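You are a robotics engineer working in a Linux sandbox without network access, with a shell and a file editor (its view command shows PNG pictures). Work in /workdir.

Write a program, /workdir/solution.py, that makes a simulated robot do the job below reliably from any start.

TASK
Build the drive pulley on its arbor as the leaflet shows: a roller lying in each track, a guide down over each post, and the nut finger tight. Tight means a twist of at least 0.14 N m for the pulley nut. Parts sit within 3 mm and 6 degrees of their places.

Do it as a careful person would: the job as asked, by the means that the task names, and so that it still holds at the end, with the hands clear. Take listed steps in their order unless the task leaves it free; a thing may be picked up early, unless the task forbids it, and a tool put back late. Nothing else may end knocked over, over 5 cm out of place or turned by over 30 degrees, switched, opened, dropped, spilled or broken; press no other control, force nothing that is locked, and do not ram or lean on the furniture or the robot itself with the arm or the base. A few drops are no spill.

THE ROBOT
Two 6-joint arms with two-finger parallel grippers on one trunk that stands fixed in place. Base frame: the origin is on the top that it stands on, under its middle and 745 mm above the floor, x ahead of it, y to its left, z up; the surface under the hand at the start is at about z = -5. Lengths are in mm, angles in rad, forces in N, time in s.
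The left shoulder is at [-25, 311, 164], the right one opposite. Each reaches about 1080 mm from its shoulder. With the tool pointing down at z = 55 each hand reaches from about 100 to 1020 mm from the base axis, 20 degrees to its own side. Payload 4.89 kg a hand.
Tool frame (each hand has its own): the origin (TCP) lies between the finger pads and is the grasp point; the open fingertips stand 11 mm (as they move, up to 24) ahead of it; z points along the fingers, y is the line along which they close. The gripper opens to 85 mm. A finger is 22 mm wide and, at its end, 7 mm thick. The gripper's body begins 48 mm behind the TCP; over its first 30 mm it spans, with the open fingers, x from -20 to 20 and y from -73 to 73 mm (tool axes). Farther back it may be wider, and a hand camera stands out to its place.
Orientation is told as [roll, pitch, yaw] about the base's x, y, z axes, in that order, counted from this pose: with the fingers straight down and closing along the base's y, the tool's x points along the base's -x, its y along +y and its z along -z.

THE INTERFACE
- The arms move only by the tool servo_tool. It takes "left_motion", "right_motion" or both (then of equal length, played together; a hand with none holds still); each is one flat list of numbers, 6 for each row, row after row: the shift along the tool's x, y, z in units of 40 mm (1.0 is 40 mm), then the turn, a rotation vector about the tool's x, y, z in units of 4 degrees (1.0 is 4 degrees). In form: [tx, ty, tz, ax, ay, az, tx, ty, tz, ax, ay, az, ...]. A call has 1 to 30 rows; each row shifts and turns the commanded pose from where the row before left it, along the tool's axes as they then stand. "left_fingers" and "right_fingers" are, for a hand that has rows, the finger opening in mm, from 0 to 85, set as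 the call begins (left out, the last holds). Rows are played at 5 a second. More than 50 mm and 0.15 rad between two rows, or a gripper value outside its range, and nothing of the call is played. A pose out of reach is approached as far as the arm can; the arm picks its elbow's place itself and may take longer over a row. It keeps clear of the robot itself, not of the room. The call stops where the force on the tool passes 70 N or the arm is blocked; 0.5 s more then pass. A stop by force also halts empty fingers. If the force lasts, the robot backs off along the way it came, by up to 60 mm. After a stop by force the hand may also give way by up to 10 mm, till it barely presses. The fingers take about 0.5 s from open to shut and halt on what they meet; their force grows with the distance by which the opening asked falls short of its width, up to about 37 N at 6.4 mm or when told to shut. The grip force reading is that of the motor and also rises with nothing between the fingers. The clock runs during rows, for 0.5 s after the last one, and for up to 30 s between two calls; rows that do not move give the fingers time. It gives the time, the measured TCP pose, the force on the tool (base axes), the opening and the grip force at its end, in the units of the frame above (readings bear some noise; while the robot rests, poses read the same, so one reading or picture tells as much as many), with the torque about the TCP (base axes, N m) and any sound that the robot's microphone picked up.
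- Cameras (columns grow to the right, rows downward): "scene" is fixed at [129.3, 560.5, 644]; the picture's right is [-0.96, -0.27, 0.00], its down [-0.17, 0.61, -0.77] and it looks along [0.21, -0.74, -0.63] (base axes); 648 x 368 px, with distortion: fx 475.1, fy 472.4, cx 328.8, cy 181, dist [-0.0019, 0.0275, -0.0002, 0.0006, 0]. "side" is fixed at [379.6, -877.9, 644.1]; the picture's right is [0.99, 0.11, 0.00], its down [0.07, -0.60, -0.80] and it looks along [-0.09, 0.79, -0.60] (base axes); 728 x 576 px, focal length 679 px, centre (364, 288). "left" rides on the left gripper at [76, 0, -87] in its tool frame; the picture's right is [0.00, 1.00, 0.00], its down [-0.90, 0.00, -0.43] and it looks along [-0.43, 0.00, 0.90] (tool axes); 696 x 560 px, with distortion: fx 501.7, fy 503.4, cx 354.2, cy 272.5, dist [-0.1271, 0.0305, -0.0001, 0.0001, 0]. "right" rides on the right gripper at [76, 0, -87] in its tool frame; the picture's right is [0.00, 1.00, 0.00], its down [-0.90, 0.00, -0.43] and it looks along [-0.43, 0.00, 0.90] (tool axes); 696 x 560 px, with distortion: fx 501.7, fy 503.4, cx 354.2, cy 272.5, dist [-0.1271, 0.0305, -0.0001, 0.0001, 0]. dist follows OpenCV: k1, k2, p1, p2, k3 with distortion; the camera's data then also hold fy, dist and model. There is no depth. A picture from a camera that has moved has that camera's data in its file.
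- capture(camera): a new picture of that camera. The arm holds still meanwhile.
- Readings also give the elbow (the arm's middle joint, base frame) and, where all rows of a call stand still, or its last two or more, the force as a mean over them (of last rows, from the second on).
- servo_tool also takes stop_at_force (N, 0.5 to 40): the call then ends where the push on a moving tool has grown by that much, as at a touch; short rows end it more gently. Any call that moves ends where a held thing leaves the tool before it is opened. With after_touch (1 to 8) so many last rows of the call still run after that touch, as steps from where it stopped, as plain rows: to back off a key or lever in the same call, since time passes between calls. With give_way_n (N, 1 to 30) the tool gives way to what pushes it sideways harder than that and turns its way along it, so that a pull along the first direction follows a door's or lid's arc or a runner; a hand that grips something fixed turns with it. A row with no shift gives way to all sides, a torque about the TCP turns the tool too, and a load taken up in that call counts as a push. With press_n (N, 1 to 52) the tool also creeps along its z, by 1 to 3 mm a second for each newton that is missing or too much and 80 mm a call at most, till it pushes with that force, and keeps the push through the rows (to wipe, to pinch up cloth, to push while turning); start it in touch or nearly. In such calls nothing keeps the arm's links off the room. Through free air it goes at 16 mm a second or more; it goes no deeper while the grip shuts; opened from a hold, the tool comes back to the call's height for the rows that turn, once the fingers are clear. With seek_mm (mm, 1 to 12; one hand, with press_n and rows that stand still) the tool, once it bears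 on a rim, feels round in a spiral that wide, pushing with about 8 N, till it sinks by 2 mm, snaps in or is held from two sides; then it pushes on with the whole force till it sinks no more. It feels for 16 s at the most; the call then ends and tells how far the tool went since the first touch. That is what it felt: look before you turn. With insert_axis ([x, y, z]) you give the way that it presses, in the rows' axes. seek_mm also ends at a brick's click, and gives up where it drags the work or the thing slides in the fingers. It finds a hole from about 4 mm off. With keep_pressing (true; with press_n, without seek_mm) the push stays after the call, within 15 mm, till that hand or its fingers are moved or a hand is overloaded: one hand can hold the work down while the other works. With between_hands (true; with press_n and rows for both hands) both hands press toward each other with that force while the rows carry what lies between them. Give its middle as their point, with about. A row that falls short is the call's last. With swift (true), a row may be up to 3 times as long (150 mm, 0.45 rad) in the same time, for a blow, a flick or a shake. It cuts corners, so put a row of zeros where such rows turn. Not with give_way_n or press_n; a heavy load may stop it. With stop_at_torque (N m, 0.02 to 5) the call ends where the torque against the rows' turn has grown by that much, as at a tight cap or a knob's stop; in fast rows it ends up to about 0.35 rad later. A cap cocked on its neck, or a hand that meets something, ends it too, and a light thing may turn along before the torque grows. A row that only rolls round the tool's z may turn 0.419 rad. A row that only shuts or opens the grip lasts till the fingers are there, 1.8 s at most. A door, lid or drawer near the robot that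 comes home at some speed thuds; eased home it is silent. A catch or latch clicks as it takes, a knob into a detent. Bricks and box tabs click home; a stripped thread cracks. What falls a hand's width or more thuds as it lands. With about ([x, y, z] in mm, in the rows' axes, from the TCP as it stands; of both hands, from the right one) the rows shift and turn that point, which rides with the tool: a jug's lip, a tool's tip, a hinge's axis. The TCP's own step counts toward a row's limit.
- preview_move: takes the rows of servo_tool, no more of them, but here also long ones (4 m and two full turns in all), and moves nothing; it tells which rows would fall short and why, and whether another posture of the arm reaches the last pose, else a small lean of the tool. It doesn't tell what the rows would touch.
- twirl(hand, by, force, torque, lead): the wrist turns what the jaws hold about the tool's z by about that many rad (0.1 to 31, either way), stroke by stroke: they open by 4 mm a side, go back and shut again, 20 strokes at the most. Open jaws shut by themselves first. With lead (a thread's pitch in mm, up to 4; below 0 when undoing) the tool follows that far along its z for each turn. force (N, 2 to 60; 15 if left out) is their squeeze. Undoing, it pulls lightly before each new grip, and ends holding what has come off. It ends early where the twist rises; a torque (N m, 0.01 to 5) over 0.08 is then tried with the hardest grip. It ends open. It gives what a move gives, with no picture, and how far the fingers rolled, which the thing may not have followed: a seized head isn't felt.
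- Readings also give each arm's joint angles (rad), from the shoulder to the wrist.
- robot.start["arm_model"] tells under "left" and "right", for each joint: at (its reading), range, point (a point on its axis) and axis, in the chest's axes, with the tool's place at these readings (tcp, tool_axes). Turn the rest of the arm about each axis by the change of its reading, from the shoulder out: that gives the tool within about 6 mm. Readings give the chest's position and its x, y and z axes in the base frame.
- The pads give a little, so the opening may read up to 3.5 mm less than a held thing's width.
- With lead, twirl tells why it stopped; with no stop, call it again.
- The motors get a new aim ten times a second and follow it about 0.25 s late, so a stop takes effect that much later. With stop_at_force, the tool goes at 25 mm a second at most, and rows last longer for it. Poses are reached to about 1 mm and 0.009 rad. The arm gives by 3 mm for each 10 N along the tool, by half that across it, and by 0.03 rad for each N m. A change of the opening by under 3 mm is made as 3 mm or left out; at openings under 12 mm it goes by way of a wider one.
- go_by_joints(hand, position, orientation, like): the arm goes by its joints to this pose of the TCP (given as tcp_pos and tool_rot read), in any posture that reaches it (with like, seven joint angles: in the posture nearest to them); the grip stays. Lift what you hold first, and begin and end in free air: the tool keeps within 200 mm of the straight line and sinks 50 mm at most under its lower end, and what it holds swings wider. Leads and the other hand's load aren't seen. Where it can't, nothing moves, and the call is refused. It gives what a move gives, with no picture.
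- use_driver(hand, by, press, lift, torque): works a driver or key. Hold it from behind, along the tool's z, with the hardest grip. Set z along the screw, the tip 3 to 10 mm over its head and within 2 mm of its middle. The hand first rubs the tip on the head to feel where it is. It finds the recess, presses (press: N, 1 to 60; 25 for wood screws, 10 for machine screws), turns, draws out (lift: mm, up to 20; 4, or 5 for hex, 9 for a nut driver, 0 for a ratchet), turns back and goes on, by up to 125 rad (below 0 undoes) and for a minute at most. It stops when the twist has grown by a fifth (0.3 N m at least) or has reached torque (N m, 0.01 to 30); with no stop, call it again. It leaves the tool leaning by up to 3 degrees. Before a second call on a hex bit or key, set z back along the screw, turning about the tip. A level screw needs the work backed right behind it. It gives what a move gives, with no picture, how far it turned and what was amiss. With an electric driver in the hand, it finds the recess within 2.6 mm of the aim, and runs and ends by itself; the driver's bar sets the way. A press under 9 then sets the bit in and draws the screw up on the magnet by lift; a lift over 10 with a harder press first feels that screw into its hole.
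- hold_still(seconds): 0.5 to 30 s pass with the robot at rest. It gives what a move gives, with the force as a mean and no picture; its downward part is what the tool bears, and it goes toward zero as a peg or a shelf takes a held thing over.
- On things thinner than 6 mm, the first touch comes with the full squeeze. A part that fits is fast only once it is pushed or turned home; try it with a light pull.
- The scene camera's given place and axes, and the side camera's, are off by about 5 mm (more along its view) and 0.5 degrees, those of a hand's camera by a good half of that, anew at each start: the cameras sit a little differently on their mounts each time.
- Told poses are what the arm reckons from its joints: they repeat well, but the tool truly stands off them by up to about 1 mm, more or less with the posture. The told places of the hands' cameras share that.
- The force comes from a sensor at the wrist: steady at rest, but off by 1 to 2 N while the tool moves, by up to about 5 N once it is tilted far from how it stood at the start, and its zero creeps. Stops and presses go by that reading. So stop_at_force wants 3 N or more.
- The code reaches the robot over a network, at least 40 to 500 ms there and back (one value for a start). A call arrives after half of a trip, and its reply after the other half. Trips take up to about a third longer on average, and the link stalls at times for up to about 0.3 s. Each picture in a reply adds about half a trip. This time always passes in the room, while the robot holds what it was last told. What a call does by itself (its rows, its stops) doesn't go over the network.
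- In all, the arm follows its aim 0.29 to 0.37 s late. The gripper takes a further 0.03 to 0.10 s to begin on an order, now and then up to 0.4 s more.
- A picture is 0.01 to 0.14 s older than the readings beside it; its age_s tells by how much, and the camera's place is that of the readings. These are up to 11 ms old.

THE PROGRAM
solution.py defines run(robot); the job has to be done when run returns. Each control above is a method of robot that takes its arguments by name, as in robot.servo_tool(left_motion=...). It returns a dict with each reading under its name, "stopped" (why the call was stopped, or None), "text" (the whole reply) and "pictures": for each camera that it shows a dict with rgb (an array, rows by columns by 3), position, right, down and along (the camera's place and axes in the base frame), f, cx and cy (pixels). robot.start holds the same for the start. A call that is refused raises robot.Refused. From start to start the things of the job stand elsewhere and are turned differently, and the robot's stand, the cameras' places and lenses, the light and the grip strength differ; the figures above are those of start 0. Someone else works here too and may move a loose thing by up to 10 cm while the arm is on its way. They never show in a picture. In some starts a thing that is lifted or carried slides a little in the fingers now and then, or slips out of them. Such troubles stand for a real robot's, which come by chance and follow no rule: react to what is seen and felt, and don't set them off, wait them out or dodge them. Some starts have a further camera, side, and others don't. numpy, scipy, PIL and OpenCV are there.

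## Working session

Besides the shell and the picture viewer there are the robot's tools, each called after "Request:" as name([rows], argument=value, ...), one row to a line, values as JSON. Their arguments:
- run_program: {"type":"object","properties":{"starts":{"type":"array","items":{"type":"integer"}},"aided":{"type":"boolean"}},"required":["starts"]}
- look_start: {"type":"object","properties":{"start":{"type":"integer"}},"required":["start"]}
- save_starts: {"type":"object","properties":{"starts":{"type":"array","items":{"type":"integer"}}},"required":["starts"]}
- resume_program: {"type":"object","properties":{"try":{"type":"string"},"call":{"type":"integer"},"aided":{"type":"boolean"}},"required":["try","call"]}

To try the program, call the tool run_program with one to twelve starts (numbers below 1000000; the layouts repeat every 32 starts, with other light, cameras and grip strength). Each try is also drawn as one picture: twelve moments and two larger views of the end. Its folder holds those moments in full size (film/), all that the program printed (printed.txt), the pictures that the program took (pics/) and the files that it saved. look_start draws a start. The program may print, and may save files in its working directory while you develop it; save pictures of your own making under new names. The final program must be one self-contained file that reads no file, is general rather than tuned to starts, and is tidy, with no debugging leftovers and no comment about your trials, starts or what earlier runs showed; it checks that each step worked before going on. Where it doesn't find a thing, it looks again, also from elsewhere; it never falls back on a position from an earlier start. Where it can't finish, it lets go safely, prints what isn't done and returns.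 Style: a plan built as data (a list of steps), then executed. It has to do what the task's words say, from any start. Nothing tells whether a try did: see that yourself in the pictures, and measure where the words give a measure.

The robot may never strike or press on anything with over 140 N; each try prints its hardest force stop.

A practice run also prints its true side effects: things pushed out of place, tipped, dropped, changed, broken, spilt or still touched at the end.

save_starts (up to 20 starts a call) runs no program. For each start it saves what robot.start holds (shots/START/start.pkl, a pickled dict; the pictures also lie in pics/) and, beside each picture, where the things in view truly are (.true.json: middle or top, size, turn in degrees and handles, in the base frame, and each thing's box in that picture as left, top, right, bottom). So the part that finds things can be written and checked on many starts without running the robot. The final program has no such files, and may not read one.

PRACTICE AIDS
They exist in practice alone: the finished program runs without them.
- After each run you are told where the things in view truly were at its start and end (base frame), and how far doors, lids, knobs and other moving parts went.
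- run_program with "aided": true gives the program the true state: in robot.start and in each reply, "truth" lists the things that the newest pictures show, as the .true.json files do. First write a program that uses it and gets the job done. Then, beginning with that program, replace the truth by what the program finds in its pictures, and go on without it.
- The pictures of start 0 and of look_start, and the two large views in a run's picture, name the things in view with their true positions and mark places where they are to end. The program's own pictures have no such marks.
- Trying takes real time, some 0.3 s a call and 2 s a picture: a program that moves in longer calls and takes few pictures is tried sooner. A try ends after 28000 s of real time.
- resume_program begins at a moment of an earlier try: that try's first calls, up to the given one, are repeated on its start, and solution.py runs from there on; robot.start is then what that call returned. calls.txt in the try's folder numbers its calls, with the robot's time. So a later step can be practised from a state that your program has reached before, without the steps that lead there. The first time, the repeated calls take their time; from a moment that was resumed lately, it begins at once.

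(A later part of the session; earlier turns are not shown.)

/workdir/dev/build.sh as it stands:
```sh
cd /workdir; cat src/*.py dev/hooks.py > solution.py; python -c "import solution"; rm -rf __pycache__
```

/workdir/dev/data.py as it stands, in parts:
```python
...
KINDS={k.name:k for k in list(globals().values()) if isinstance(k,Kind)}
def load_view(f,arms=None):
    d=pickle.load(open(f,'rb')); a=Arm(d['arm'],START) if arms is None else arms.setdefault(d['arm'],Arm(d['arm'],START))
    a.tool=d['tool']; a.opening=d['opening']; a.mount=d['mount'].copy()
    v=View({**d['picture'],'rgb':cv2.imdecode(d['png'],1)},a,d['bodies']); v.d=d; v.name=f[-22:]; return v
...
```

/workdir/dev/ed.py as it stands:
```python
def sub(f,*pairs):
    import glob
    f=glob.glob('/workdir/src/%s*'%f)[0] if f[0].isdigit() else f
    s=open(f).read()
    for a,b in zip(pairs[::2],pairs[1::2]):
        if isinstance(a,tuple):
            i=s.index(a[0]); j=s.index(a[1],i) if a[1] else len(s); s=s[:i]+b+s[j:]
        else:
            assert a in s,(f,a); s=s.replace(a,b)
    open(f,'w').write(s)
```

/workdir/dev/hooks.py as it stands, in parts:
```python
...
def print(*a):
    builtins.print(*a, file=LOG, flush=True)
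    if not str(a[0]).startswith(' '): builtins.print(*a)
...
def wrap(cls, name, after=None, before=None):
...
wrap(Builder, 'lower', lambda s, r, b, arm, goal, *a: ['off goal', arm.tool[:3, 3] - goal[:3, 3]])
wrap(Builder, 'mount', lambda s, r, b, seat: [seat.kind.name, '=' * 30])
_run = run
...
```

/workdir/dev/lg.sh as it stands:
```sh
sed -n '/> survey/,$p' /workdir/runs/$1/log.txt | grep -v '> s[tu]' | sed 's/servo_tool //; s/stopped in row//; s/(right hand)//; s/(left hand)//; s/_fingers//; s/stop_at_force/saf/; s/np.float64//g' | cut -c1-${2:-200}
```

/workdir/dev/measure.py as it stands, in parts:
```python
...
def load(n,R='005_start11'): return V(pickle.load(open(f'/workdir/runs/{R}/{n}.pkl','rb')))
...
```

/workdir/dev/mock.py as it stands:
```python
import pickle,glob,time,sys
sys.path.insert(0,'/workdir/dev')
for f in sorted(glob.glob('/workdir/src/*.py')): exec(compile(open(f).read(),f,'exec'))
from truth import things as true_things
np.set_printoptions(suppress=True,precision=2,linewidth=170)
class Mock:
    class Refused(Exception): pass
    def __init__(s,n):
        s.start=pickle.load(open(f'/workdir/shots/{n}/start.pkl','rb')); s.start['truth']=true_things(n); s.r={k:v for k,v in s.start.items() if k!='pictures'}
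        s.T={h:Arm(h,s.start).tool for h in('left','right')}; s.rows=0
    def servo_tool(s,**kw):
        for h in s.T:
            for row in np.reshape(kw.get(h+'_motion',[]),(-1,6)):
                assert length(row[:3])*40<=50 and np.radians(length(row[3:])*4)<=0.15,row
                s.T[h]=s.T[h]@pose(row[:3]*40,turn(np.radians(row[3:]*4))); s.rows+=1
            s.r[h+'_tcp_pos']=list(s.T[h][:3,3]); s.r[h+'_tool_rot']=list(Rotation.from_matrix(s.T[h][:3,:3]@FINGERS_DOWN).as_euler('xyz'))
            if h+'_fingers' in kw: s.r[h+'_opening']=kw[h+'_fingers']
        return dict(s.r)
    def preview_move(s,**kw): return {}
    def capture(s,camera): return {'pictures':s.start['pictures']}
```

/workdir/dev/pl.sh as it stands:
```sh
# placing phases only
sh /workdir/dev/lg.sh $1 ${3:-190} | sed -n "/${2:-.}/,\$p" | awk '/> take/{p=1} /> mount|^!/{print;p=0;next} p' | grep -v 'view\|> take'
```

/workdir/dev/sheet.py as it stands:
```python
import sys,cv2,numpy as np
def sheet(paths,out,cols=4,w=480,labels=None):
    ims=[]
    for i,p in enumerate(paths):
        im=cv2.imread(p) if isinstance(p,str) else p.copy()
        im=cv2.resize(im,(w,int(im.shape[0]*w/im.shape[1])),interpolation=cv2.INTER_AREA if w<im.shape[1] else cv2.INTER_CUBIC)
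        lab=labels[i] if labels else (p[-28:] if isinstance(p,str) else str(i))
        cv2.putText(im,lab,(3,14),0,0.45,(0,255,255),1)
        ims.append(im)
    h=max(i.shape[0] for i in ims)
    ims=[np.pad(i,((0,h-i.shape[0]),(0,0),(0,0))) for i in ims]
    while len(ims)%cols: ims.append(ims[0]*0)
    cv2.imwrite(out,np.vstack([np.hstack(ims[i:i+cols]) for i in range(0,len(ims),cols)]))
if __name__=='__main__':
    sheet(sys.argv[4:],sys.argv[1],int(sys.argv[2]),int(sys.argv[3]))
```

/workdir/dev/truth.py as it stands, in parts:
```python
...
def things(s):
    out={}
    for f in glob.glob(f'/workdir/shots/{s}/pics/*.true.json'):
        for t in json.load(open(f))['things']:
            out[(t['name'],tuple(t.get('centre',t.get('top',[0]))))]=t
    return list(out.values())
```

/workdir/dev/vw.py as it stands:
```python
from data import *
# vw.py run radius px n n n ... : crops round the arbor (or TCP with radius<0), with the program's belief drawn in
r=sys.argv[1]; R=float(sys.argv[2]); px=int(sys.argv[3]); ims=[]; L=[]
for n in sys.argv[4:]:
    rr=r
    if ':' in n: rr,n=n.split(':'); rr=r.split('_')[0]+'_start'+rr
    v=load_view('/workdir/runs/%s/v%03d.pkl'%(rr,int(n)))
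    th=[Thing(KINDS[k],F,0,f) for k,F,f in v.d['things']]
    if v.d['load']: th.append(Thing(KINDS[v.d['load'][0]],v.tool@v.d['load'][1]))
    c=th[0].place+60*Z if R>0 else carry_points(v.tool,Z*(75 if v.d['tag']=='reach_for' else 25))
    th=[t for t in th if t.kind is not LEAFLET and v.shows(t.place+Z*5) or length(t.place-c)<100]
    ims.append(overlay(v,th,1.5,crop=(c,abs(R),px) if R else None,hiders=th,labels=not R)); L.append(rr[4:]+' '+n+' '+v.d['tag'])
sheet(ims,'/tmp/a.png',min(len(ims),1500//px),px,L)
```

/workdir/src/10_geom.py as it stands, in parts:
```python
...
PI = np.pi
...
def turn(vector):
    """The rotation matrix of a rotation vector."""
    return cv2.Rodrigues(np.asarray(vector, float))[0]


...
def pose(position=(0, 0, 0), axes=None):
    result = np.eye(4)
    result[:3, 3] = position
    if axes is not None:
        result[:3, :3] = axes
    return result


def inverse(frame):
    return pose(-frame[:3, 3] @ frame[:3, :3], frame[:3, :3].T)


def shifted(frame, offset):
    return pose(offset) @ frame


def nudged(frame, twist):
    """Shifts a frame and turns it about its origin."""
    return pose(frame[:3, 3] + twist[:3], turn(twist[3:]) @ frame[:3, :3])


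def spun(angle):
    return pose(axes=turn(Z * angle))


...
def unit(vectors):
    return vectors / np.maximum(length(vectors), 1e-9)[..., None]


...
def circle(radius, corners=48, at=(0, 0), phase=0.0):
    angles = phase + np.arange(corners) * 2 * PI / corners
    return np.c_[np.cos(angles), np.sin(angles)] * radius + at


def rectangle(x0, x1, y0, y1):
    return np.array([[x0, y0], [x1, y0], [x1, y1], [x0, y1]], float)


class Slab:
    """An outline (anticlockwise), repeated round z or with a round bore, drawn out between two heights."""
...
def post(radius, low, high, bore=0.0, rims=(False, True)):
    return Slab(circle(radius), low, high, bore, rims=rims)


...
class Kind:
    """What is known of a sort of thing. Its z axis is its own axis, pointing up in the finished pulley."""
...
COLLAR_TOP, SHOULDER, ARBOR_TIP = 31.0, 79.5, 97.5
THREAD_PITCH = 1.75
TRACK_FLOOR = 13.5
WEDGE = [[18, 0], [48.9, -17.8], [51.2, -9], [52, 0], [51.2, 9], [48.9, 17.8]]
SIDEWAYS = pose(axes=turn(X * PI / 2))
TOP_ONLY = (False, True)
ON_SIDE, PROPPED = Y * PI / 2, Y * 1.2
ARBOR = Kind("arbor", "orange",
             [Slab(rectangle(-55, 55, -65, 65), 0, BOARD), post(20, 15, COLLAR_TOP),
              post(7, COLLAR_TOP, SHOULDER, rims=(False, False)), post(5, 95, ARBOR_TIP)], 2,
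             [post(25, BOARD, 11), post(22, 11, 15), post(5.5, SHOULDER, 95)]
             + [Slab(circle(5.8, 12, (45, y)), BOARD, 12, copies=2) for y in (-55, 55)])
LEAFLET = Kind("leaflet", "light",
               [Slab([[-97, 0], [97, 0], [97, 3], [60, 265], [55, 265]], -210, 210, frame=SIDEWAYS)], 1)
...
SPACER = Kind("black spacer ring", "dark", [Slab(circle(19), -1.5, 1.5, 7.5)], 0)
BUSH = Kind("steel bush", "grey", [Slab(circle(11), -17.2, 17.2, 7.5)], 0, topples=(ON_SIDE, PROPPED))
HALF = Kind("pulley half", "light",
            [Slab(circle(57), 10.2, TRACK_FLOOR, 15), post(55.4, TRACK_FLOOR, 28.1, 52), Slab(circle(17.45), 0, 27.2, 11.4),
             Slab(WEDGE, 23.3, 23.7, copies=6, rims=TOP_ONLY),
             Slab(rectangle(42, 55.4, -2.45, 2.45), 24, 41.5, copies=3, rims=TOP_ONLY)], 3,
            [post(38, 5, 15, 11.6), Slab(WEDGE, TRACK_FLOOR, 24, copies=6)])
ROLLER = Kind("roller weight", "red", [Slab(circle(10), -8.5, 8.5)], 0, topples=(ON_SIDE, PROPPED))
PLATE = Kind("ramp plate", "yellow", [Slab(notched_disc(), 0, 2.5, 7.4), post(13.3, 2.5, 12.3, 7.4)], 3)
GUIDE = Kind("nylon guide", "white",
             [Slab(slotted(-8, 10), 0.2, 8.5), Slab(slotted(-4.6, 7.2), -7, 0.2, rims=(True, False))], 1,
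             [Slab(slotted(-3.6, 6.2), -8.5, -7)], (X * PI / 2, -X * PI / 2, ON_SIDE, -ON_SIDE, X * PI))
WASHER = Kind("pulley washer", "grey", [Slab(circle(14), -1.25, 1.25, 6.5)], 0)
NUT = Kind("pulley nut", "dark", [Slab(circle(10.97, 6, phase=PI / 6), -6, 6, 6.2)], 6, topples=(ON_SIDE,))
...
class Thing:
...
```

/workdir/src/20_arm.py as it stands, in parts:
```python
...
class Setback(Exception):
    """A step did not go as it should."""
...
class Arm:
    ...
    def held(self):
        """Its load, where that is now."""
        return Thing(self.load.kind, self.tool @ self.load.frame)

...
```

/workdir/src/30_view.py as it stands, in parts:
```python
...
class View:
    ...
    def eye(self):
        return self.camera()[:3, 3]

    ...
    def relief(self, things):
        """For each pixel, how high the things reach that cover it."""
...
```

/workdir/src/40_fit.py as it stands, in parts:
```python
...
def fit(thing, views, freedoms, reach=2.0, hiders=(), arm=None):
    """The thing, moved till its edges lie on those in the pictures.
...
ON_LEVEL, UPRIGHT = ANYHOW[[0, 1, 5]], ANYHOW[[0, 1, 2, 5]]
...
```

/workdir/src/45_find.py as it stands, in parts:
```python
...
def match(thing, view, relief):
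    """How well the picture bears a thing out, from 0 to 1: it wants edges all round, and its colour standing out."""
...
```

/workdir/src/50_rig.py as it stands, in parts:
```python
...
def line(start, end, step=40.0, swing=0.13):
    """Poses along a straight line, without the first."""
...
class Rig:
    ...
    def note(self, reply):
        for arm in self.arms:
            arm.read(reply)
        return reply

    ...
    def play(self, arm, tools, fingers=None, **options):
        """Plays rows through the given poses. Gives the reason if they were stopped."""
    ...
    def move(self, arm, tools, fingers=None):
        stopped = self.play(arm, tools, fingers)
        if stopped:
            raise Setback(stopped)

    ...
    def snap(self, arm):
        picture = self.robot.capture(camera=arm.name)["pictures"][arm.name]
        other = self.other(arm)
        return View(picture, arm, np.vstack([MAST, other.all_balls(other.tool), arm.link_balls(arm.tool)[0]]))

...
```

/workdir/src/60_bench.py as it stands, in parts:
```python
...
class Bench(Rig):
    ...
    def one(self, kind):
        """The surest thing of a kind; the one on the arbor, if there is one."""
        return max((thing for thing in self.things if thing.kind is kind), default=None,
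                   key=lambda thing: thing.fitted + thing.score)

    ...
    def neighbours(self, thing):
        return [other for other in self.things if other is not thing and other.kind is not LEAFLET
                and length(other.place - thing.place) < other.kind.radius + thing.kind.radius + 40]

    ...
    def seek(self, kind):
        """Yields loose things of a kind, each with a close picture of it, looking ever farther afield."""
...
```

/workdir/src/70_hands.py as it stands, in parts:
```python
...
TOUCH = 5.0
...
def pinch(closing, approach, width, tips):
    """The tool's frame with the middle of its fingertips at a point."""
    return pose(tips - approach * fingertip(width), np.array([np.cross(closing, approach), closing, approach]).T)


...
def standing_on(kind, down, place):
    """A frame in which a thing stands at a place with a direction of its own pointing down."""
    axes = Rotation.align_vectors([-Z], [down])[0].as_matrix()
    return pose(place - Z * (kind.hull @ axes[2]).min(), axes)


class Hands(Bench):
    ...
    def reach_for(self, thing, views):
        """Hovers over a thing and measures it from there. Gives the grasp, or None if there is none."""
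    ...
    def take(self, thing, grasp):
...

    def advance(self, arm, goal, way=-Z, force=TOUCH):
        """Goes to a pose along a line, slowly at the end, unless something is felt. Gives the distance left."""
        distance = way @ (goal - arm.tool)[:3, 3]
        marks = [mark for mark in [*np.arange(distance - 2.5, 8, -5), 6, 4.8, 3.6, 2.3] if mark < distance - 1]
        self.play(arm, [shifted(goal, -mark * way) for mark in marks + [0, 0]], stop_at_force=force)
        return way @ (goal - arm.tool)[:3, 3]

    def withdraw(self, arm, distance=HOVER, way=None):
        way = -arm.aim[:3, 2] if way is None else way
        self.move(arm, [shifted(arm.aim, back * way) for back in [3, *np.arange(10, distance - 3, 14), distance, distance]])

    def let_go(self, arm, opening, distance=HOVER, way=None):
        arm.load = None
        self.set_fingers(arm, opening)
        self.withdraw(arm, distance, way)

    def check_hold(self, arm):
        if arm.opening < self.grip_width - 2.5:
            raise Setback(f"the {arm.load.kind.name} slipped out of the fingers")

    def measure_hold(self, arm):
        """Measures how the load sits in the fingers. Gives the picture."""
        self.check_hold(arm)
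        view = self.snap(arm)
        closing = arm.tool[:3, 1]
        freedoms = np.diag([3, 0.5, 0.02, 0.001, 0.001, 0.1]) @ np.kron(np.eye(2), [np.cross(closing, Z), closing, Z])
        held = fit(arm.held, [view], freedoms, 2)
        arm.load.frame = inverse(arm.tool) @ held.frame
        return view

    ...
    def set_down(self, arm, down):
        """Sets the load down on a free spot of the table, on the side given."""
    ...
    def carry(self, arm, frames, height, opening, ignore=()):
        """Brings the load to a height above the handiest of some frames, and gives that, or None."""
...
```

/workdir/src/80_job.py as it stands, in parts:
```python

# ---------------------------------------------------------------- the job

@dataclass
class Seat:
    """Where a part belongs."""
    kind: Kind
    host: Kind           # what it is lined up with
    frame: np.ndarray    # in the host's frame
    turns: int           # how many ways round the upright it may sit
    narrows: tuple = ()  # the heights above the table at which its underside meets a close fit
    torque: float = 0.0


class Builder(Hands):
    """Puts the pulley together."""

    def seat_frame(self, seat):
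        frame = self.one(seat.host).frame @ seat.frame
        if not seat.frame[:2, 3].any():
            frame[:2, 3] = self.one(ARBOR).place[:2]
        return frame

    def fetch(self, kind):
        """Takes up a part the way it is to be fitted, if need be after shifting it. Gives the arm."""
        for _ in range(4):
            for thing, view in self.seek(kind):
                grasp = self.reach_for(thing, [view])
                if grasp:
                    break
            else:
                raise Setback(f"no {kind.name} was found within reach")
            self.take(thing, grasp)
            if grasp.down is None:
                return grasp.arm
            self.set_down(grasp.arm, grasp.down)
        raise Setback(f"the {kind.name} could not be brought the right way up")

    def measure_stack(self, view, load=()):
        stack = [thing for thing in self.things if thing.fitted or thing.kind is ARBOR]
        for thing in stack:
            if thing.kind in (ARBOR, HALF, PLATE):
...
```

Request:
run_program(starts=[2], aided=true)

```text
start 2: the program ran to its end; ended at 355 s after 210 calls; force stops 0; side effects: none; picture: runs/021_start2/film.png
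truly, at the start (base frame, mm): black spacer ring middle [449.0, -179.0, 18.0], turned -82.0 degrees; steel bush middle [405.0, -288.0, 16.0], turned -146.0 degrees; pulley half middle [185.0, 49.0, 20.0], turned -1.0 degrees; ramp plate middle [422.0, 116.0, 5.0], turned -83.0 degrees; pulley washer middle [456.0, -228.0, 18.0], turned -82.0 degrees; roller weight middle [274.0, -64.0, 9.0], turned -70.0 degrees; roller weight middle [539.0, -103.0, 9.0], turned 21.0 degrees; roller weight middle [225.0, -64.0, 9.0], turned 4.0 degrees; roller weight middle [163.0, -65.0, 9.0], turned 126.0 degrees; roller weight middle [463.0, -84.0, 9.0], turned 71.0 degrees; roller weight middle [164.0, -225.0, 9.0], turned -90.0 degrees; nylon guide middle [522.0, 92.0, 7.0], turned 74.0 degrees; nylon guide middle [330.0, 42.0, 7.0], turned -158.0 degrees; nylon guide middle [418.0, -446.0, 7.0], turned -166.0 degrees; pulley nut middle [296.0, 201.0, 5.0], turned 136.0 degrees; leaflet middle [691.0, 22.0, 132.0], turned -78.0 degrees
truly, at the end (base frame, mm): black spacer ring middle [368.0, -57.0, 30.0], turned 166.0 degrees; steel bush middle [368.0, -57.0, 49.0], turned -108.0 degrees; pulley half middle [368.0, -57.0, 53.0], turned -53.0 degrees; ramp plate middle [422.0, 116.0, 5.0], turned -83.0 degrees; pulley washer middle [456.0, -228.0, 18.0], turned -82.0 degrees; roller weight middle [218.0, -64.0, 9.0], turned 72.0 degrees; roller weight middle [539.0, -103.0, 9.0], turned 21.0 degrees; roller weight middle [380.0, -32.0, 55.0], turned -23.0 degrees; roller weight middle [163.0, -65.0, 9.0], turned 126.0 degrees; roller weight middle [463.0, -84.0, 9.0], turned 71.0 degrees; roller weight middle [396.0, -55.0, 55.0], turned -83.0 degrees; nylon guide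 middle [522.0, 92.0, 7.0], turned 74.0 degrees; nylon guide middle [330.0, 42.0, 7.0], turned -158.0 degrees; nylon guide middle [418.0, -446.0, 7.0], turned -166.0 degrees; pulley nut middle [296.0, 201.0, 5.0], turned 136.0 degrees; roller board middle [327.0, -254.0, 5.0], turned -83.0 degrees
! #210 v50 reach_for: the roller weight is no longer as it was seen
Could not lay a roller in track 3: the roller weight is no longer as it was seen.
cpu 45 views 50 calls 210
```

```bash
cd /workdir; R=$(ls runs | tail -1); sh dev/pl.sh $R 'half ===' | grep -v "F \[-\?0\.., -\?0\.., -\?[01]\..\] o [0-9.]* t [0-9.]*  $" | head -120
```

```text
 > mount cpu 1.8 pulley half ==============================
 > measure_hold cpu 0.0 [-0.34 -0.   -0.  ] [ 0. -0. -0.]
 > measure_stack cpu 0.1 arbor [-0.    0.86  0.  ] 0.1 pulley half [0.5  0.72 0.  ] 0.3
 > lower cpu 0.0 off goal [-0.08 -0.03 -1.24]
 > mount cpu 3.3 roller weight ==============================
 > measure_hold cpu 0.0 [-0.5 -0.   0. ] [-0.  -0.   0.4]
 > measure_stack cpu 0.1 arbor [ 0.01 -0.28  0.  ] -0.0 pulley half [-0.09 -0.6   0.  ] -0.7
  #201 right 5 {'saf': 5.0} [379.0, -31.5, 85.0] F [-0.6, -0.1, 0.6] o 16.8 t 341.8  5 : TOUCH 
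 > lower cpu 0.0 off goal [0.17 0.11 2.85]
  #202 right 3 {'right': 22.8} [378.9, -31.3, 85.4] F [-0.9, 1.6, 0.4] o 22.8 t 343.5  
 > mount cpu 1.6 roller weight ==============================
! #210 v50 reach_for: the roller weight is no longer as it was seen
```

```bash
cd /workdir/dev && cat > e4.py <<'E'
from data import *
for n in [11,12,13,14,15,26,27,31,32,33,34,35]+list(range(38,51)):
    v=load_view('/workdir/runs/021_start2/v%03d.pkl'%n)
    th=[Thing(KINDS[k],F,0,f) for k,F,f in v.d['things']]
    if v.d['load']: th.append(Thing(KINDS[v.d['load'][0]],v.tool@v.d['load'][1]))
    v.arm.mount=load_view('/workdir/runs/021_start2/v030.pkl').arm.mount
    s=''
    for t in th:
        if t.kind in (ARBOR,HALF):
            o=[x for x in th if x is not t and x.kind is not LEAFLET]
            f=fit(t,[v],UPRIGHT,2,o); m=match(f,v,v.relief(o))
            if m>.15: s+=' %s %s %.2f'%(t.kind.name,f.place,m)
    print(n,v.d['tag'],v.eye.round(),s)
print(v.arm.mount)
E
python e4.py
```

```text
11 calibrate [289.  24. 231.]  arbor [367.54 -56.53  -1.81] 0.88
12 calibrate [ 253. -169.  197.]  arbor [367.5  -56.77  -1.69] 0.82
13 calibrate [365. -56. 445.]  arbor [367.48 -56.57  -2.65] 0.95
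14 calibrate [365.   2. 253.]  arbor [366.96 -56.56  -1.87] 0.94
15 calibrate [ 447. -138.  231.]  arbor [367.71 -56.52  -1.7 ] 0.87
26 measure_hold [ 305. -102.  222.]  arbor [367.27 -56.8   -1.79] 0.86
27 mount [ 305. -101.  224.]  arbor [367.24 -56.79  -1.43] 0.91
31 measure_hold [ 305. -101.  241.]  arbor [367.03 -56.72  -1.8 ] 0.94
32 mount [ 305. -101.  244.]  arbor [367.1  -56.87  -1.75] 0.89
33 mount [183.  51. 252.]  arbor [367.9  -56.3   -2.65] 0.19 pulley half [184.8   49.53  -0.16] 0.77
34 reach_for [184.  62. 201.]  pulley half [184.78  49.52  -0.44] 0.78
35 take [183.  37. 158.]  pulley half [184.63  49.64  -0.43] 0.45
38  [ 306. -102.  231.]  pulley half [367.65 -56.97  32.5 ] 0.72
39 mount [ 161. -224.  258.] 
40 reach_for [ 130. -223.  186.] 
41 take [ 116. -222.  138.] 
42 measure_hold [320. -61. 236.]  pulley half [367.79 -56.55  32.48] 0.70
43 mount [320. -61. 239.]  pulley half [367.57 -56.57  32.71] 0.72
44 mount [224. -62. 260.]  arbor [368.15 -57.22  -1.29] 0.28 pulley half [367.86 -57.42  33.32] 0.16
45 reach_for [ 228. -139.  172.]  arbor [367.98 -57.63  -2.06] 0.16
46 take [ 227. -138.  124.] 
47 measure_hold [ 349. -100.  236.]  pulley half [367.69 -57.17  32.42] 0.70
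48 mount [ 348. -101.  243.]  pulley half [367.37 -57.39  32.35] 0.71
49 mount [273. -64. 259.]  arbor [367.65 -56.8   -1.6 ] 0.17 pulley half [367.63 -57.05  32.57] 0.64
50 reach_for [201. -87. 172.] 
[ 2.17  0.34 -1.43 -0.    0.    0.  ]
```

```bash
cd /workdir/dev && python - <<'E'
from ed import sub
sub('10',('WEDGE = ','\nSIDEWAYS'),'WEDGE = [[18.1, 0], [49.1, -17.9], [51.5, -9], [52.3, 0], [51.5, 9], [49.1, 17.9]]',
('HALF = Kind','ROLLER = Kind'),'''HALF = Kind("pulley half", "light",
            [Slab(circle(57), 10.5, 14, 15), post(55.55, 14, 28.4, 52.2), Slab(circle(17.5), 0, HUB_TOP, 11.45),
             Slab(WEDGE, 23.5, 23.9, copies=6, rims=TOP_ONLY),
             Slab(rectangle(42.1, 55.55, -2.45, 2.45), 24, 41.5, copies=3, rims=TOP_ONLY)], 3,
            [post(38, 5, TRACK_FLOOR, 11.6), Slab(WEDGE, TRACK_FLOOR, 24, copies=6)])
''','TRACK_FLOOR = 13.5','TRACK_FLOOR, HUB_TOP = 13.5, 27.4')
open('/workdir/src/80_job.py','w').write('''

# ---------------------------------------------------------------- the job

ATTEMPTS = 6
SEATED = 1.5


@dataclass
class Seat:
    """Where a part belongs."""
    kind: Kind
    host: Kind            # what it is lined up with
    frame: np.ndarray     # in the host's frame
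    turns: int            # how many ways round the upright it may sit
    push: float = TOUCH   # the force that it may take to get it there
    proud: float = 0.0    # how far above its seat it catches, to be taken home by `finish`
    finish: object = None


class Builder(Hands):
    """Puts the pulley together."""

    @property
    def stack(self):
        return [thing for thing in self.things if thing.fitted or thing.kind is ARBOR]

    def seat_frames(self, seat):
        frame = self.one(seat.host).frame @ seat.frame
        if not seat.frame[:2, 3].any():
            frame[:2, 3] = self.one(ARBOR).place[:2]
        return [nudged(frame, np.r_[0, 0, 0, Z * k * 2 * PI / seat.turns]) for k in range(seat.turns)]

    def nearest_seat(self, seat, thing):
        return min(self.seat_frames(seat), key=lambda frame: np.linalg.norm((frame - thing.frame)[:3, :3]))

    def mount(self, seat):
        """Fits a part, trying afresh after each setback."""
        for _ in range(ATTEMPTS):
            try:
                self.place(self.fetch(seat.kind), seat)
                return
            except Setback as setback:
                reason = setback
                self.free_hands()
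        raise reason

    def fetch(self, kind):
        """Takes up a part the way it is to be fitted, if need be after shifting it. Gives the arm."""
        for _ in range(4):
            for thing, view in self.seek(kind):
                grasp = self.reach_for(thing, [view])
                if grasp:
                    break
            else:
                raise Setback(f"no {kind.name} was found within reach")
            self.take(thing, grasp)
            if grasp.down is None:
                return grasp.arm
            self.set_down(grasp.arm, grasp.down)
        raise Setback(f"the {kind.name} could not be brought the right way up")

    def measure_stack(self, view, load=()):
        for thing in self.stack:
            if thing.kind in (ARBOR, HALF, PLATE):
                others = self.neighbours(thing) + list(load)
                thing.frame = fit(thing, [view], ON_LEVEL * 0.1, 1.5, others).frame

    def place(self, arm, seat):
        frames = self.seat_frames(seat)
        drop = self.table + ARBOR_TIP + 16 - Thing(seat.kind, frames[0]).foot
        opening = self.grip_width + (4.5 if seat.kind is ROLLER else 10)
        if self.carry(arm, frames, drop, opening, self.stack) is None:
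            raise Setback(f"there is no way to bring the {seat.kind.name} to its seat")
        self.measure_stack(self.measure_hold(arm), [arm.held])
        part = Thing(seat.kind, self.nearest_seat(seat, arm.held), fitted=True)
        goal = part.frame @ inverse(arm.load.frame)
        self.move(arm, line(arm.tool, shifted(goal, (drop - 3) * Z)))
        if not self.lower(arm, shifted(goal, seat.proud * Z), seat.push):
            self.withdraw(arm, goal[2, 3] + drop - arm.tool[2, 3], Z)
            raise Setback(f"the {seat.kind.name} would not go down")
        self.things.append(part)
        if seat.finish is Builder.tighten:
            seat.finish(self, arm, part)
        self.let_go(arm, opening, goal[2, 3] + drop + 4 - arm.tool[2, 3], Z)
        if seat.finish is Builder.press_home:
            seat.finish(self, arm, part)
        self.snap(arm)

    def lower(self, arm, goal, push):
        """Lowers the load, feeling for the way wherever it catches. Tells whether it got down."""
        for _ in range(4):
            self.advance(arm, shifted(goal, -2 * Z), slow=200)
            if push > TOUCH:
                self.advance(arm, shifted(goal, -(2 + 0.3 * push) * Z), force=push, slow=200)
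            self.check_hold(arm)
            if arm.tool[2, 3] < goal[2, 3] + SEATED:
                return True
            self.play(arm, [arm.aim] * 3, press_n=10, seek_mm=3, insert_axis=(-arm.aim[2, :3]).tolist())
            arm.aim = arm.tool
            goal = pose([*arm.tool[:2, 3], goal[2, 3]], goal[:3, :3])
        return False

    def press_home(self, arm, part):
        tool = pinch(unit(arm.tool[:3, 1] * [1, 1, 0]), -Z, 28, part.place + HUB_TOP * Z)
        above = shifted(tool, 50 * Z)
        self.move(arm, line(arm.tool, above, 10, 0.08) + [above], 28)
        self.advance(arm, tool)
        for force in (38, 52, 52):
            self.play(arm, [arm.aim] * 15, press_n=force)
            arm.aim = arm.tool
            if arm.tool[2, 3] < tool[2, 3] + 1:
                break
        self.withdraw(arm, 60)

    def tighten(self, arm, part):
        for _ in range(4):
            reply = self.note(self.robot.twirl(hand=arm.name, by=30, torque=0.25, lead=THREAD_PITCH))
            arm.aim = arm.tool
            if reply["stopped"]:
                break


def on_half(angle, radius, height, axes=None):
    return spun(angle) @ pose([radius, 0, height], axes)


PLAN = [
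    ("find the arbor", Builder.find_arbor),
    ("find the leaflet's stand", Builder.find_surroundings),
    ("calibrate the hand cameras", Builder.calibrate),
    ("look the table over", Builder.survey),
    ("put the spacer ring on the arbor", Builder.mount, Seat(SPACER, ARBOR, pose(31.8 * Z), 24)),
    ("put the bush on the spacer ring", Builder.mount, Seat(BUSH, ARBOR, pose(50.5 * Z), 24)),
    ("press the pulley half onto the bush", Builder.mount,
     Seat(HALF, ARBOR, pose(33.3 * Z), 24, push=12, proud=30, finish=Builder.press_home)),
    *[(f"lay a roller in track {k + 1}", Builder.mount,
       Seat(ROLLER, HALF, on_half((k + 0.5) * PI / 3, 28.6, 23.5, turn(Z * PI / 2) @ turn(ON_SIDE)), 2, push=9))
      for k in range(6)],
    ("put the ramp plate on", Builder.mount, Seat(PLATE, HALF, pose(34.5 * Z), 3, push=9)),
    *[(f"push a guide down over post {k + 1}", Builder.mount,
       Seat(GUIDE, HALF, on_half(k * 2 * PI / 3, 41.5, 36.8), 1, push=25)) for k in range(3)],
    ("put the washer on", Builder.mount, Seat(WASHER, ARBOR, pose(81.3 * Z), 24)),
    ("screw the nut finger tight", Builder.mount, Seat(NUT, ARBOR, pose(88.6 * Z), 24, proud=13, finish=Builder.tighten)),
]


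def run(robot):
    builder = Builder(robot)
    for number, (words, action, *arguments) in enumerate(PLAN):
        try:
            action(builder, *arguments)
        except Setback as setback:
            print(f"Could not {words}: {setback}.")
            return
    print("The pulley is built.")
''')
sub('70','force=TOUCH):','force=TOUCH, slow=7.0):',
'''        marks = [mark for mark in [*np.arange(distance - 2.5, 8, -5), 6, 4.8, 3.6, 2.3] if mark < distance - 1]
''','''        marks = [*np.arange(distance - 2.5, slow + 1, -5), *np.arange(2.3, min(slow, distance - 1), 1.3)[::-1]]
''',
'''    def measure_hold(''','''    def free_hands(self):
        """Sets down what is held, or notes where it fell."""
        for arm in self.arms:
            if arm.load and arm.opening < self.grip_width - 2.5:
                self.things.append(Thing(arm.load.kind, standing_on(arm.load.kind, -Z, np.r_[arm.held.place[:2], self.table]), 2.0))
                self.let_go(arm, arm.opening, 60, Z)
            elif arm.load:
                self.set_down(arm, -arm.held.frame[2, :3])

    def measure_hold(''')
sub('hooks.py',"wrap(Builder, 'mount'","wrap(Builder, 'place'); wrap(Builder, 'fetch'); wrap(Builder, 'mount'")
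E
sed -i 's/grep -v .> s\[tu\]./grep -v "> s[tu]\\|> place\\|> fetch"/' lg.sh; sh build.sh
```

```text
(no output)
```

Request:
run_program(starts=[2], aided=true)

```text
start 2: the program ran to its end; ended at 895 s after 422 calls; force stops 0; side effects: none; picture: runs/022_start2/film.png
truly, at the start (base frame, mm): black spacer ring middle [449.0, -179.0, 18.0], turned -82.0 degrees; steel bush middle [405.0, -288.0, 16.0], turned -146.0 degrees; pulley half middle [185.0, 49.0, 20.0], turned -1.0 degrees; ramp plate middle [422.0, 116.0, 5.0], turned -83.0 degrees; pulley washer middle [456.0, -228.0, 18.0], turned -82.0 degrees; roller weight middle [274.0, -64.0, 9.0], turned -70.0 degrees; roller weight middle [539.0, -103.0, 9.0], turned 21.0 degrees; roller weight middle [225.0, -64.0, 9.0], turned 4.0 degrees; roller weight middle [163.0, -65.0, 9.0], turned 126.0 degrees; roller weight middle [463.0, -84.0, 9.0], turned 71.0 degrees; roller weight middle [164.0, -225.0, 9.0], turned -90.0 degrees; nylon guide middle [522.0, 92.0, 7.0], turned 74.0 degrees; nylon guide middle [330.0, 42.0, 7.0], turned -158.0 degrees; nylon guide middle [418.0, -446.0, 7.0], turned -166.0 degrees; pulley nut middle [296.0, 201.0, 5.0], turned 136.0 degrees; leaflet middle [691.0, 22.0, 132.0], turned -78.0 degrees
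truly, at the end (base frame, mm): black spacer ring middle [368.0, -57.0, 30.0], turned 160.0 degrees; steel bush middle [368.0, -57.0, 49.0], turned -111.0 degrees; pulley half middle [369.0, -57.0, 53.0], turned -56.0 degrees; ramp plate middle [368.0, -57.0, 73.0], turned -56.0 degrees; pulley washer middle [368.0, -57.0, 80.0], turned -52.0 degrees; roller weight middle [381.0, -32.0, 55.0], turned -26.0 degrees; roller weight middle [341.0, -58.0, 55.0], turned 93.0 degrees; roller weight middle [357.0, -81.0, 55.0], turned -27.0 degrees; roller weight middle [384.0, -79.0, 55.0], turned 36.0 degrees; roller weight middle [353.0, -33.0, 55.0], turned 34.0 degrees; roller weight middle [396.0, -55.0, 55.0], turned -86.0 degrees; nylon guide middle [366.0, -15.0, 69.0], turned 94.0 degrees; nylon guide middle [406.0, -75.0, 69.0], turned -26.0 degrees; nylon guide middle [334.0, -80.0, 69.0], turned -146.0 degrees; pulley nut middle [368.0, -57.0, 87.0], turned 97.0 degrees; ring board middle [457.0, -238.0, 8.0], turned -82.0 degrees
! #241 v59 reach_for: the roller weight is no longer as it was seen
The pulley is built.
cpu 64 views 100 calls 422
```

```bash
cd /workdir; R=$(ls runs | tail -1); sh dev/pl.sh $R . 330 | grep -v "F \[-\?0\.., -\?0\.., -\?[01]\..\] o [0-9.]* t [0-9.]*  $" | head -150
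```

```text
 > measure_hold cpu 0.1 [-0.15 -0.28  0.  ] [-0.   0.  -0.1]
 > measure_stack cpu 0.0 arbor [ 0.04 -0.17  0.  ] -0.0
  #95 right 3 {'saf': 5.0} [368.0, -56.5, 51.2] F [-0.7, 0.0, 0.8] o 37.5 t 172.5  3 : TOUCH 
 > lower cpu 0.0 off goal [0.67 0.19 0.38]
 > mount cpu 3.3 black spacer ring ==============================
 > measure_hold cpu 0.0 [ 0.27  0.16 -0.  ] [0.  0.  0.1]
 > measure_stack cpu 0.0 arbor [-0.2   0.11  0.  ] -0.0
  #116 right 30 {'saf': 5.0} [367.5, -56.7, 73.2] F [-0.3, 0.0, -0.1] o 21.9 t 212.8  30 : TOUCH 
 > lower cpu 0.0 off goal [-0.05  0.1  -0.16]
 > mount cpu 2.7 steel bush ==============================
  #133 right 13  [372.1, -53.7, 154.0] F [0.8, 1.1, -2.8] o 34.8 t 236.8  
 > measure_hold cpu 0.1 [0.09 0.11 0.05] [-0.2 -0.   0.3]
 > measure_stack cpu 0.0 arbor [0.51 0.36 0.  ] -0.0
  #135 right 1  [373.1, -53.5, 151.0] F [0.7, 0.5, -3.2] o 34.8 t 238.2  
  #136 right 30 {'saf': 5.0} [373.4, -52.5, 110.9] F [1.0, 0.3, -3.0] o 34.8 t 245.1  
  #137 right 7 {'saf': 5.0} [373.2, -52.4, 106.6] F [1.3, 1.1, -2.8] o 34.8 t 247.1  7 : TOUCH 
  #138 right 6 {'saf': 12} [373.6, -51.7, 104.6] F [1.1, 0.7, -2.0] o 34.8 t 249.0  6 : TOUCH 
 > lower cpu 0.0 off goal [0.6  0.92 0.21]
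  #140 right 6  [373.5, -51.7, 159.2] F [1.0, 0.3, 0.1] o 45.3 t 252.7  
  #142 right 14 {'saf': 5.0} [367.8, -56.4, 112.0] F [-0.4, 0.3, 0.1] o 28.5 t 257.2  7 : TOUCH 
  #143 right 15 {'press_n': 38} [367.6, -56.4, 88.1] F [-7.4, -4.6, 27.8] o 25.5 t 261.1  
  #144 right 15 {'press_n': 52} [367.3, -56.6, 82.1] F [-12.5, -8.5, 52.1] o 26.1 t 264.9  
  #145 right 7  [367.3, -56.3, 110.8] F [-0.6, 0.0, -1.1] o 27.6 t 266.6  5 : the held thing left the tool 
 > mount cpu 1.6 pulley half ==============================
 > measure_hold cpu 0.0 [ 0.16 -0.    0.  ] [-0.  -0.   0.4]
 > measure_stack cpu 0.1 arbor [-0.87 -0.04  0.  ] 0.1 pulley half [-0.23  0.44  0.  ] 0.2
  #165 right 21 {'saf': 5.0} [396.8, -52.4, 80.4] F [-1.2, 0.1, 2.7] o 16.8 t 302.6  
  #166 right 3 {'saf': 9} [397.0, -52.3, 80.3] F [-2.4, -0.6, 10.1] o 16.8 t 304.1  
 > lower cpu 0.0 off goal [ 0.65  0.19 -1.  ]
  #167 right 3 {'right': 21.3} [396.6, -52.2, 80.2] F [-2.2, 1.1, -1.1] o 21.6 t 306.1  
 > mount cpu 3.0 roller weight ==============================
 > measure_hold cpu 0.0 [ 0.24 -0.    0.  ] [ 0.  -0.  -0.1]
 > measure_stack cpu 0.1 arbor [ 0.38 -0.47  0.  ] -0.0 pulley half [ 0.5  -0.76  0.  ] -0.4
  #187 right 21 {'saf': 5.0} [379.7, -29.7, 79.6] F [-1.0, 0.0, 3.2] o 16.8 t 340.4  
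  #188 right 3 {'saf': 9} [379.7, -29.6, 79.6] F [-2.5, -0.7, 10.2] o 16.8 t 341.9  
 > lower cpu 0.0 off goal [ 0.14  0.34 -0.79]
  #189 right 3 {'right': 21.3} [380.0, -29.8, 79.7] F [1.6, 0.3, -0.5] o 21.6 t 344.4  
 > mount cpu 1.7 roller weight ==============================
 > measure_hold cpu 0.0 [-0.25  0.   -0.  ] [ 0.   0.  -0.5]
 > measure_stack cpu 0.1 arbor [0.05 0.27 0.  ] -0.0 pulley half [-0.46  0.77  0.  ] 0.0
  #209 right 21 {'saf': 5.0} [350.0, -32.8, 81.1] F [-0.2, 0.3, -0.7] o 16.8 t 380.8  21 : TOUCH 
  #210 right 3 {'saf': 9} [350.2, -32.8, 81.0] F [-0.1, 0.3, -0.1] o 16.8 t 382.2  3 : TOUCH 
 > lower cpu 0.0 off goal [ 0.31 -0.33 -0.67]
  #211 right 3 {'right': 21.3} [350.1, -33.7, 81.1] F [-0.9, -2.8, -0.3] o 21.6 t 383.7  
 > mount cpu 3.1 roller weight ==============================
 > measure_hold cpu 0.0 [-0. -0.  0.] [ 0.  -0.   0.2]
 > measure_stack cpu 0.1 arbor [0.11 0.2  0.  ] 0.0 pulley half [0.1 0.1 0. ] -0.5
  #231 right 20 {'saf': 5.0} [339.0, -58.8, 81.3] F [0.4, 1.3, 2.9] o 17.1 t 419.4  
  #232 right 3 {'saf': 9} [339.7, -58.6, 80.8] F [0.5, 0.2, 0.5] o 17.1 t 421.1  3 : TOUCH 
 > lower cpu 0.0 off goal [ 0.87  0.52 -0.65]
  #233 right 3 {'right': 21.6} [339.5, -58.5, 80.7] F [-1.1, 0.7, -1.2] o 21.6 t 422.8  
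 > mount cpu 2.3 roller weight ==============================
! #241 v59 reach_for: the roller weight is no longer as it was seen
 > measure_hold cpu 0.0 [-0.12 -0.    0.  ] [-0.  -0.   0.9]
 > measure_stack cpu 0.1 arbor [ 0.18 -0.16  0.  ] 0.0 pulley half [ 0.43 -0.6   0.  ] -1.0
  #262 right 20 {'saf': 5.0} [356.4, -82.0, 81.4] F [0.5, 0.5, 0.4] o 16.8 t 467.2  20 : TOUCH 
  #263 right 4 {'saf': 9} [356.6, -81.9, 81.3] F [0.6, 0.7, 1.0] o 16.8 t 468.8  4 : TOUCH 
 > lower cpu 0.0 off goal [ 0.45  0.39 -0.19]
  #264 right 3 {'right': 21.3} [356.9, -81.9, 81.4] F [1.4, 0.4, -0.9] o 20.7 t 470.3  
 > mount cpu 3.2 roller weight ==============================
 > measure_hold cpu 0.0 [-0.29 -0.    0.  ] [0.  0.  0.6]
 > measure_stack cpu 0.1 arbor [0.03 0.51 0.  ] 0.1 pulley half [-0.5   0.51  0.  ] -1.0
  #284 right 21 {'saf': 5.0} [382.4, -79.1, 85.1] F [-0.9, 0.3, 0.0] o 16.8 t 506.4  20 : TOUCH 
  #285 right 7 {'saf': 9} [383.6, -78.7, 84.7] F [-1.5, 0.2, 0.3] o 16.8 t 508.1  5 : TOUCH 
  #286 right 3 {'press_n': 10, 'seek_mm': 3, 'insert_axis': [-0.0, -0.0, 1.0]} [383.0, -79.8, 81.1] F [0.2, -0.4, 1.1] o 16.8 t 519.7  3 : it sank and bears again, or is held from two sides {'the right tool went since the first touch': [-0.4, -1.1, -3.5]}
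  #287 right 2 {'saf': 5.0} [383.4, -79.8, 81.0] F [-0.3, -1.0, 4.1] o 16.8 t 521.0  
  #288 right 3 {'saf': 9} [383.6, -79.7, 80.9] F [0.2, -0.7, 0.5] o 16.8 t 522.4  3 : TOUCH 
 > lower cpu 0.0 off goal [ 0.62 -0.84 -0.25]
  #289 right 3 {'right': 21.3} [383.8, -80.8, 81.5] F [0.3, -3.0, 1.4] o 21.6 t 524.1  
 > mount cpu 1.4 roller weight ==============================
  #305 right 11  [367.0, -55.8, 140.8] F [-0.1, 0.5, -2.1] o 26.7 t 545.5  
 > measure_hold cpu 0.1 [ 0.03 -0.01 -0.  ] [ 0.  -0.  -0.2]
 > measure_stack cpu 0.1 arbor [-0.09 -0.28  0.  ] -0.1 pulley half [0.41 0.28 0.  ] -0.1
  #307 right 1  [367.9, -56.1, 137.3] F [0.2, 0.4, -2.1] o 26.7 t 546.9  
  #308 right 30 {'saf': 5.0} [367.7, -56.5, 97.7] F [-0.2, 0.4, -2.3] o 26.7 t 553.8  
  #309 right 4 {'saf': 5.0} [367.7, -56.4, 94.7] F [-0.1, 0.6, -2.2] o 26.7 t 555.4  4 : TOUCH 
  #310 right 4 {'saf': 9} [367.7, -56.3, 94.5] F [-0.3, 0.4, 0.1] o 26.7 t 556.9  4 : TOUCH 
 > lower cpu 0.0 off goal [-0.09  0.34  0.01]
 > mount cpu 1.5 ramp plate ==============================
 > measure_hold cpu 0.1 [-0.13  0.15  0.  ] [-0.   0.  -0.4]
 > measure_stack cpu 0.1 arbor [ 0.15 -0.14  0.  ] -0.0 pulley half [ 0.74 -0.33  0.  ] -0.1 ramp plate [0.01 0.12 0.  ] -0.1
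  #331 right 9 {'saf': 5.0} [406.6, -74.7, 93.8] F [-1.0, -0.2, 2.1] o 20.1 t 593.4  
  #332 right 6 {'saf': 25} [407.0, -74.4, 91.8] F [-2.4, -2.5, 16.3] o 20.1 t 595.5  
 > lower cpu 0.0 off goal [ 0.53 -0.04 -3.13]
 > mount cpu 1.6 nylon guide ==============================
 > measure_hold cpu 0.1 [ 0.44  0.34 -0.  ] [-0.  -0.   0.1]
 > measure_stack cpu 0.1 arbor [-0.21 -0.4   0.  ] -0.1 pulley half [-0.72 -0.73  0.  ] -0.1 ramp plate [-0.3 -0.7  0. ] 0.6
  #353 right 9 {'saf': 5.0} [365.3, -14.9, 93.7] F [-0.5, -0.6, 2.5] o 20.1 t 631.6  
  #354 right 7 {'saf': 25} [365.8, -15.2, 91.5] F [-3.6, -2.0, 16.7] o 20.1 t 633.8  
 > lower cpu 0.0 off goal [ 0.41 -0.14 -3.13]
 > mount cpu 1.2 nylon guide ==============================
 > measure_hold cpu 0.1 [ 0.19  0.18 -0.  ] [-0.   0.  -0.6]
 > measure_stack cpu 0.1 arbor [0.04 0.16 0.  ] 0.1 pulley half [-0.34  0.08  0.  ] 0.3 ramp plate [ 0.19 -0.18  0.  ] -0.9
  #375 right 10 {'saf': 5.0} [333.3, -80.1, 92.6] F [-0.8, 1.0, 1.3] o 20.1 t 671.3  
  #376 right 6 {'saf': 25} [333.3, -80.0, 91.5] F [-4.6, -1.8, 17.7] o 20.1 t 673.4  
 > lower cpu 0.0 off goal [ 0.01  0.35 -2.63]
 > mount cpu 1.5 nylon guide ==============================
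 > measure_hold cpu 0.1 [0.59 0.25 0.  ] [ 0.   0.  -0.7]
 > measure_stack cpu 0.1 arbor [-0.36 -0.1   0.  ] 0.0 pulley half [-0.    0.16  0.  ] 0.1 ramp plate [0.05 0.46 0.  ] 0.1
  #396 right 24 {'saf': 5.0} [367.6, -56.7, 100.1] F [0.1, 0.9, -1.2] o 27.9 t 704.4  24 : TOUCH 
 > lower cpu 0.0 off goal [-0.06  0.18  1.22]
 > mount cpu 1.5 pulley washer ==============================
 > measure_hold cpu 0.0 [-0.04  0.31 -0.  ] [ 0.  -0.   0.3]
 > measure_stack cpu 0.1 arbor [0.24 0.34 0.  ] -0.0 pulley half [0.04 0.33 0.  ] 0.7 ramp plate [0.09 0.32 0.  ] -0.2
  #416 right 12 {'saf': 5.0} [367.7, -56.7, 119.8] F [-0.6, 0.8, -0.2] o 18.9 t 732.5  12 : TOUCH 
 > lower cpu 0.0 off goal [ 0.32  0.26 -1.59]
  #417 twirl right 0 {'by': 30, 'torque': 0.25, 'lead': 1.75} [368.3, -56.5, 114.8] F [-0.7, 0.6, -1.0] o 29.1 t 795.7  {'fingers rolled': 18.151, 'strokes': 7}
  #418 twirl right 0 {'by': 30, 'torque': 0.25, 'lead': 1.75} [368.0, -56.5, 109.4] F [-0.6, 0.3, -0.9] o 29.1 t 857.0  {'fingers rolled': 15.708, 'strokes': 6}
  #419 twirl right 0 {'by': 30, 'torque': 0.25, 'lead': 1.75} [367.9, -56.7, 107.6] F [-0.7, 0.4, -0.5] o 29.1 t 891.0 the twist at the wrist rose to the torque asked for {'fingers rolled': 3.927, 'strokes': 4}
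 > mount cpu 1.4 pulley nut ==============================
```

```bash
cd /workdir; printf 'runs\nshots\nview\nstart0\n__pycache__\n' > .gitignore; git add -A >/dev/null 2>&1; git -c user.name=me -c user.email=me@x commit -qm "first full build"; tail -8 runs/022_start2/calls.txt | cut -c1-400; cd dev; python vw.py 022_start2 70 370 27 32 38 43 69 70 75 80 90 95 99 100; du -sh ../runs; df -h /workdir | tail -1
```

```text
415 729.2 s servo_tool
416 732.5 s servo_tool
417 795.7 s twirl
418 857.0 s twirl
419 891.0 s twirl
420 892.5 s servo_tool
421 894.3 s servo_tool
422 894.5 s capture
771M	../runs
/dev/vda        252G  2.5G   79G   3% /bash: git: command not found
```

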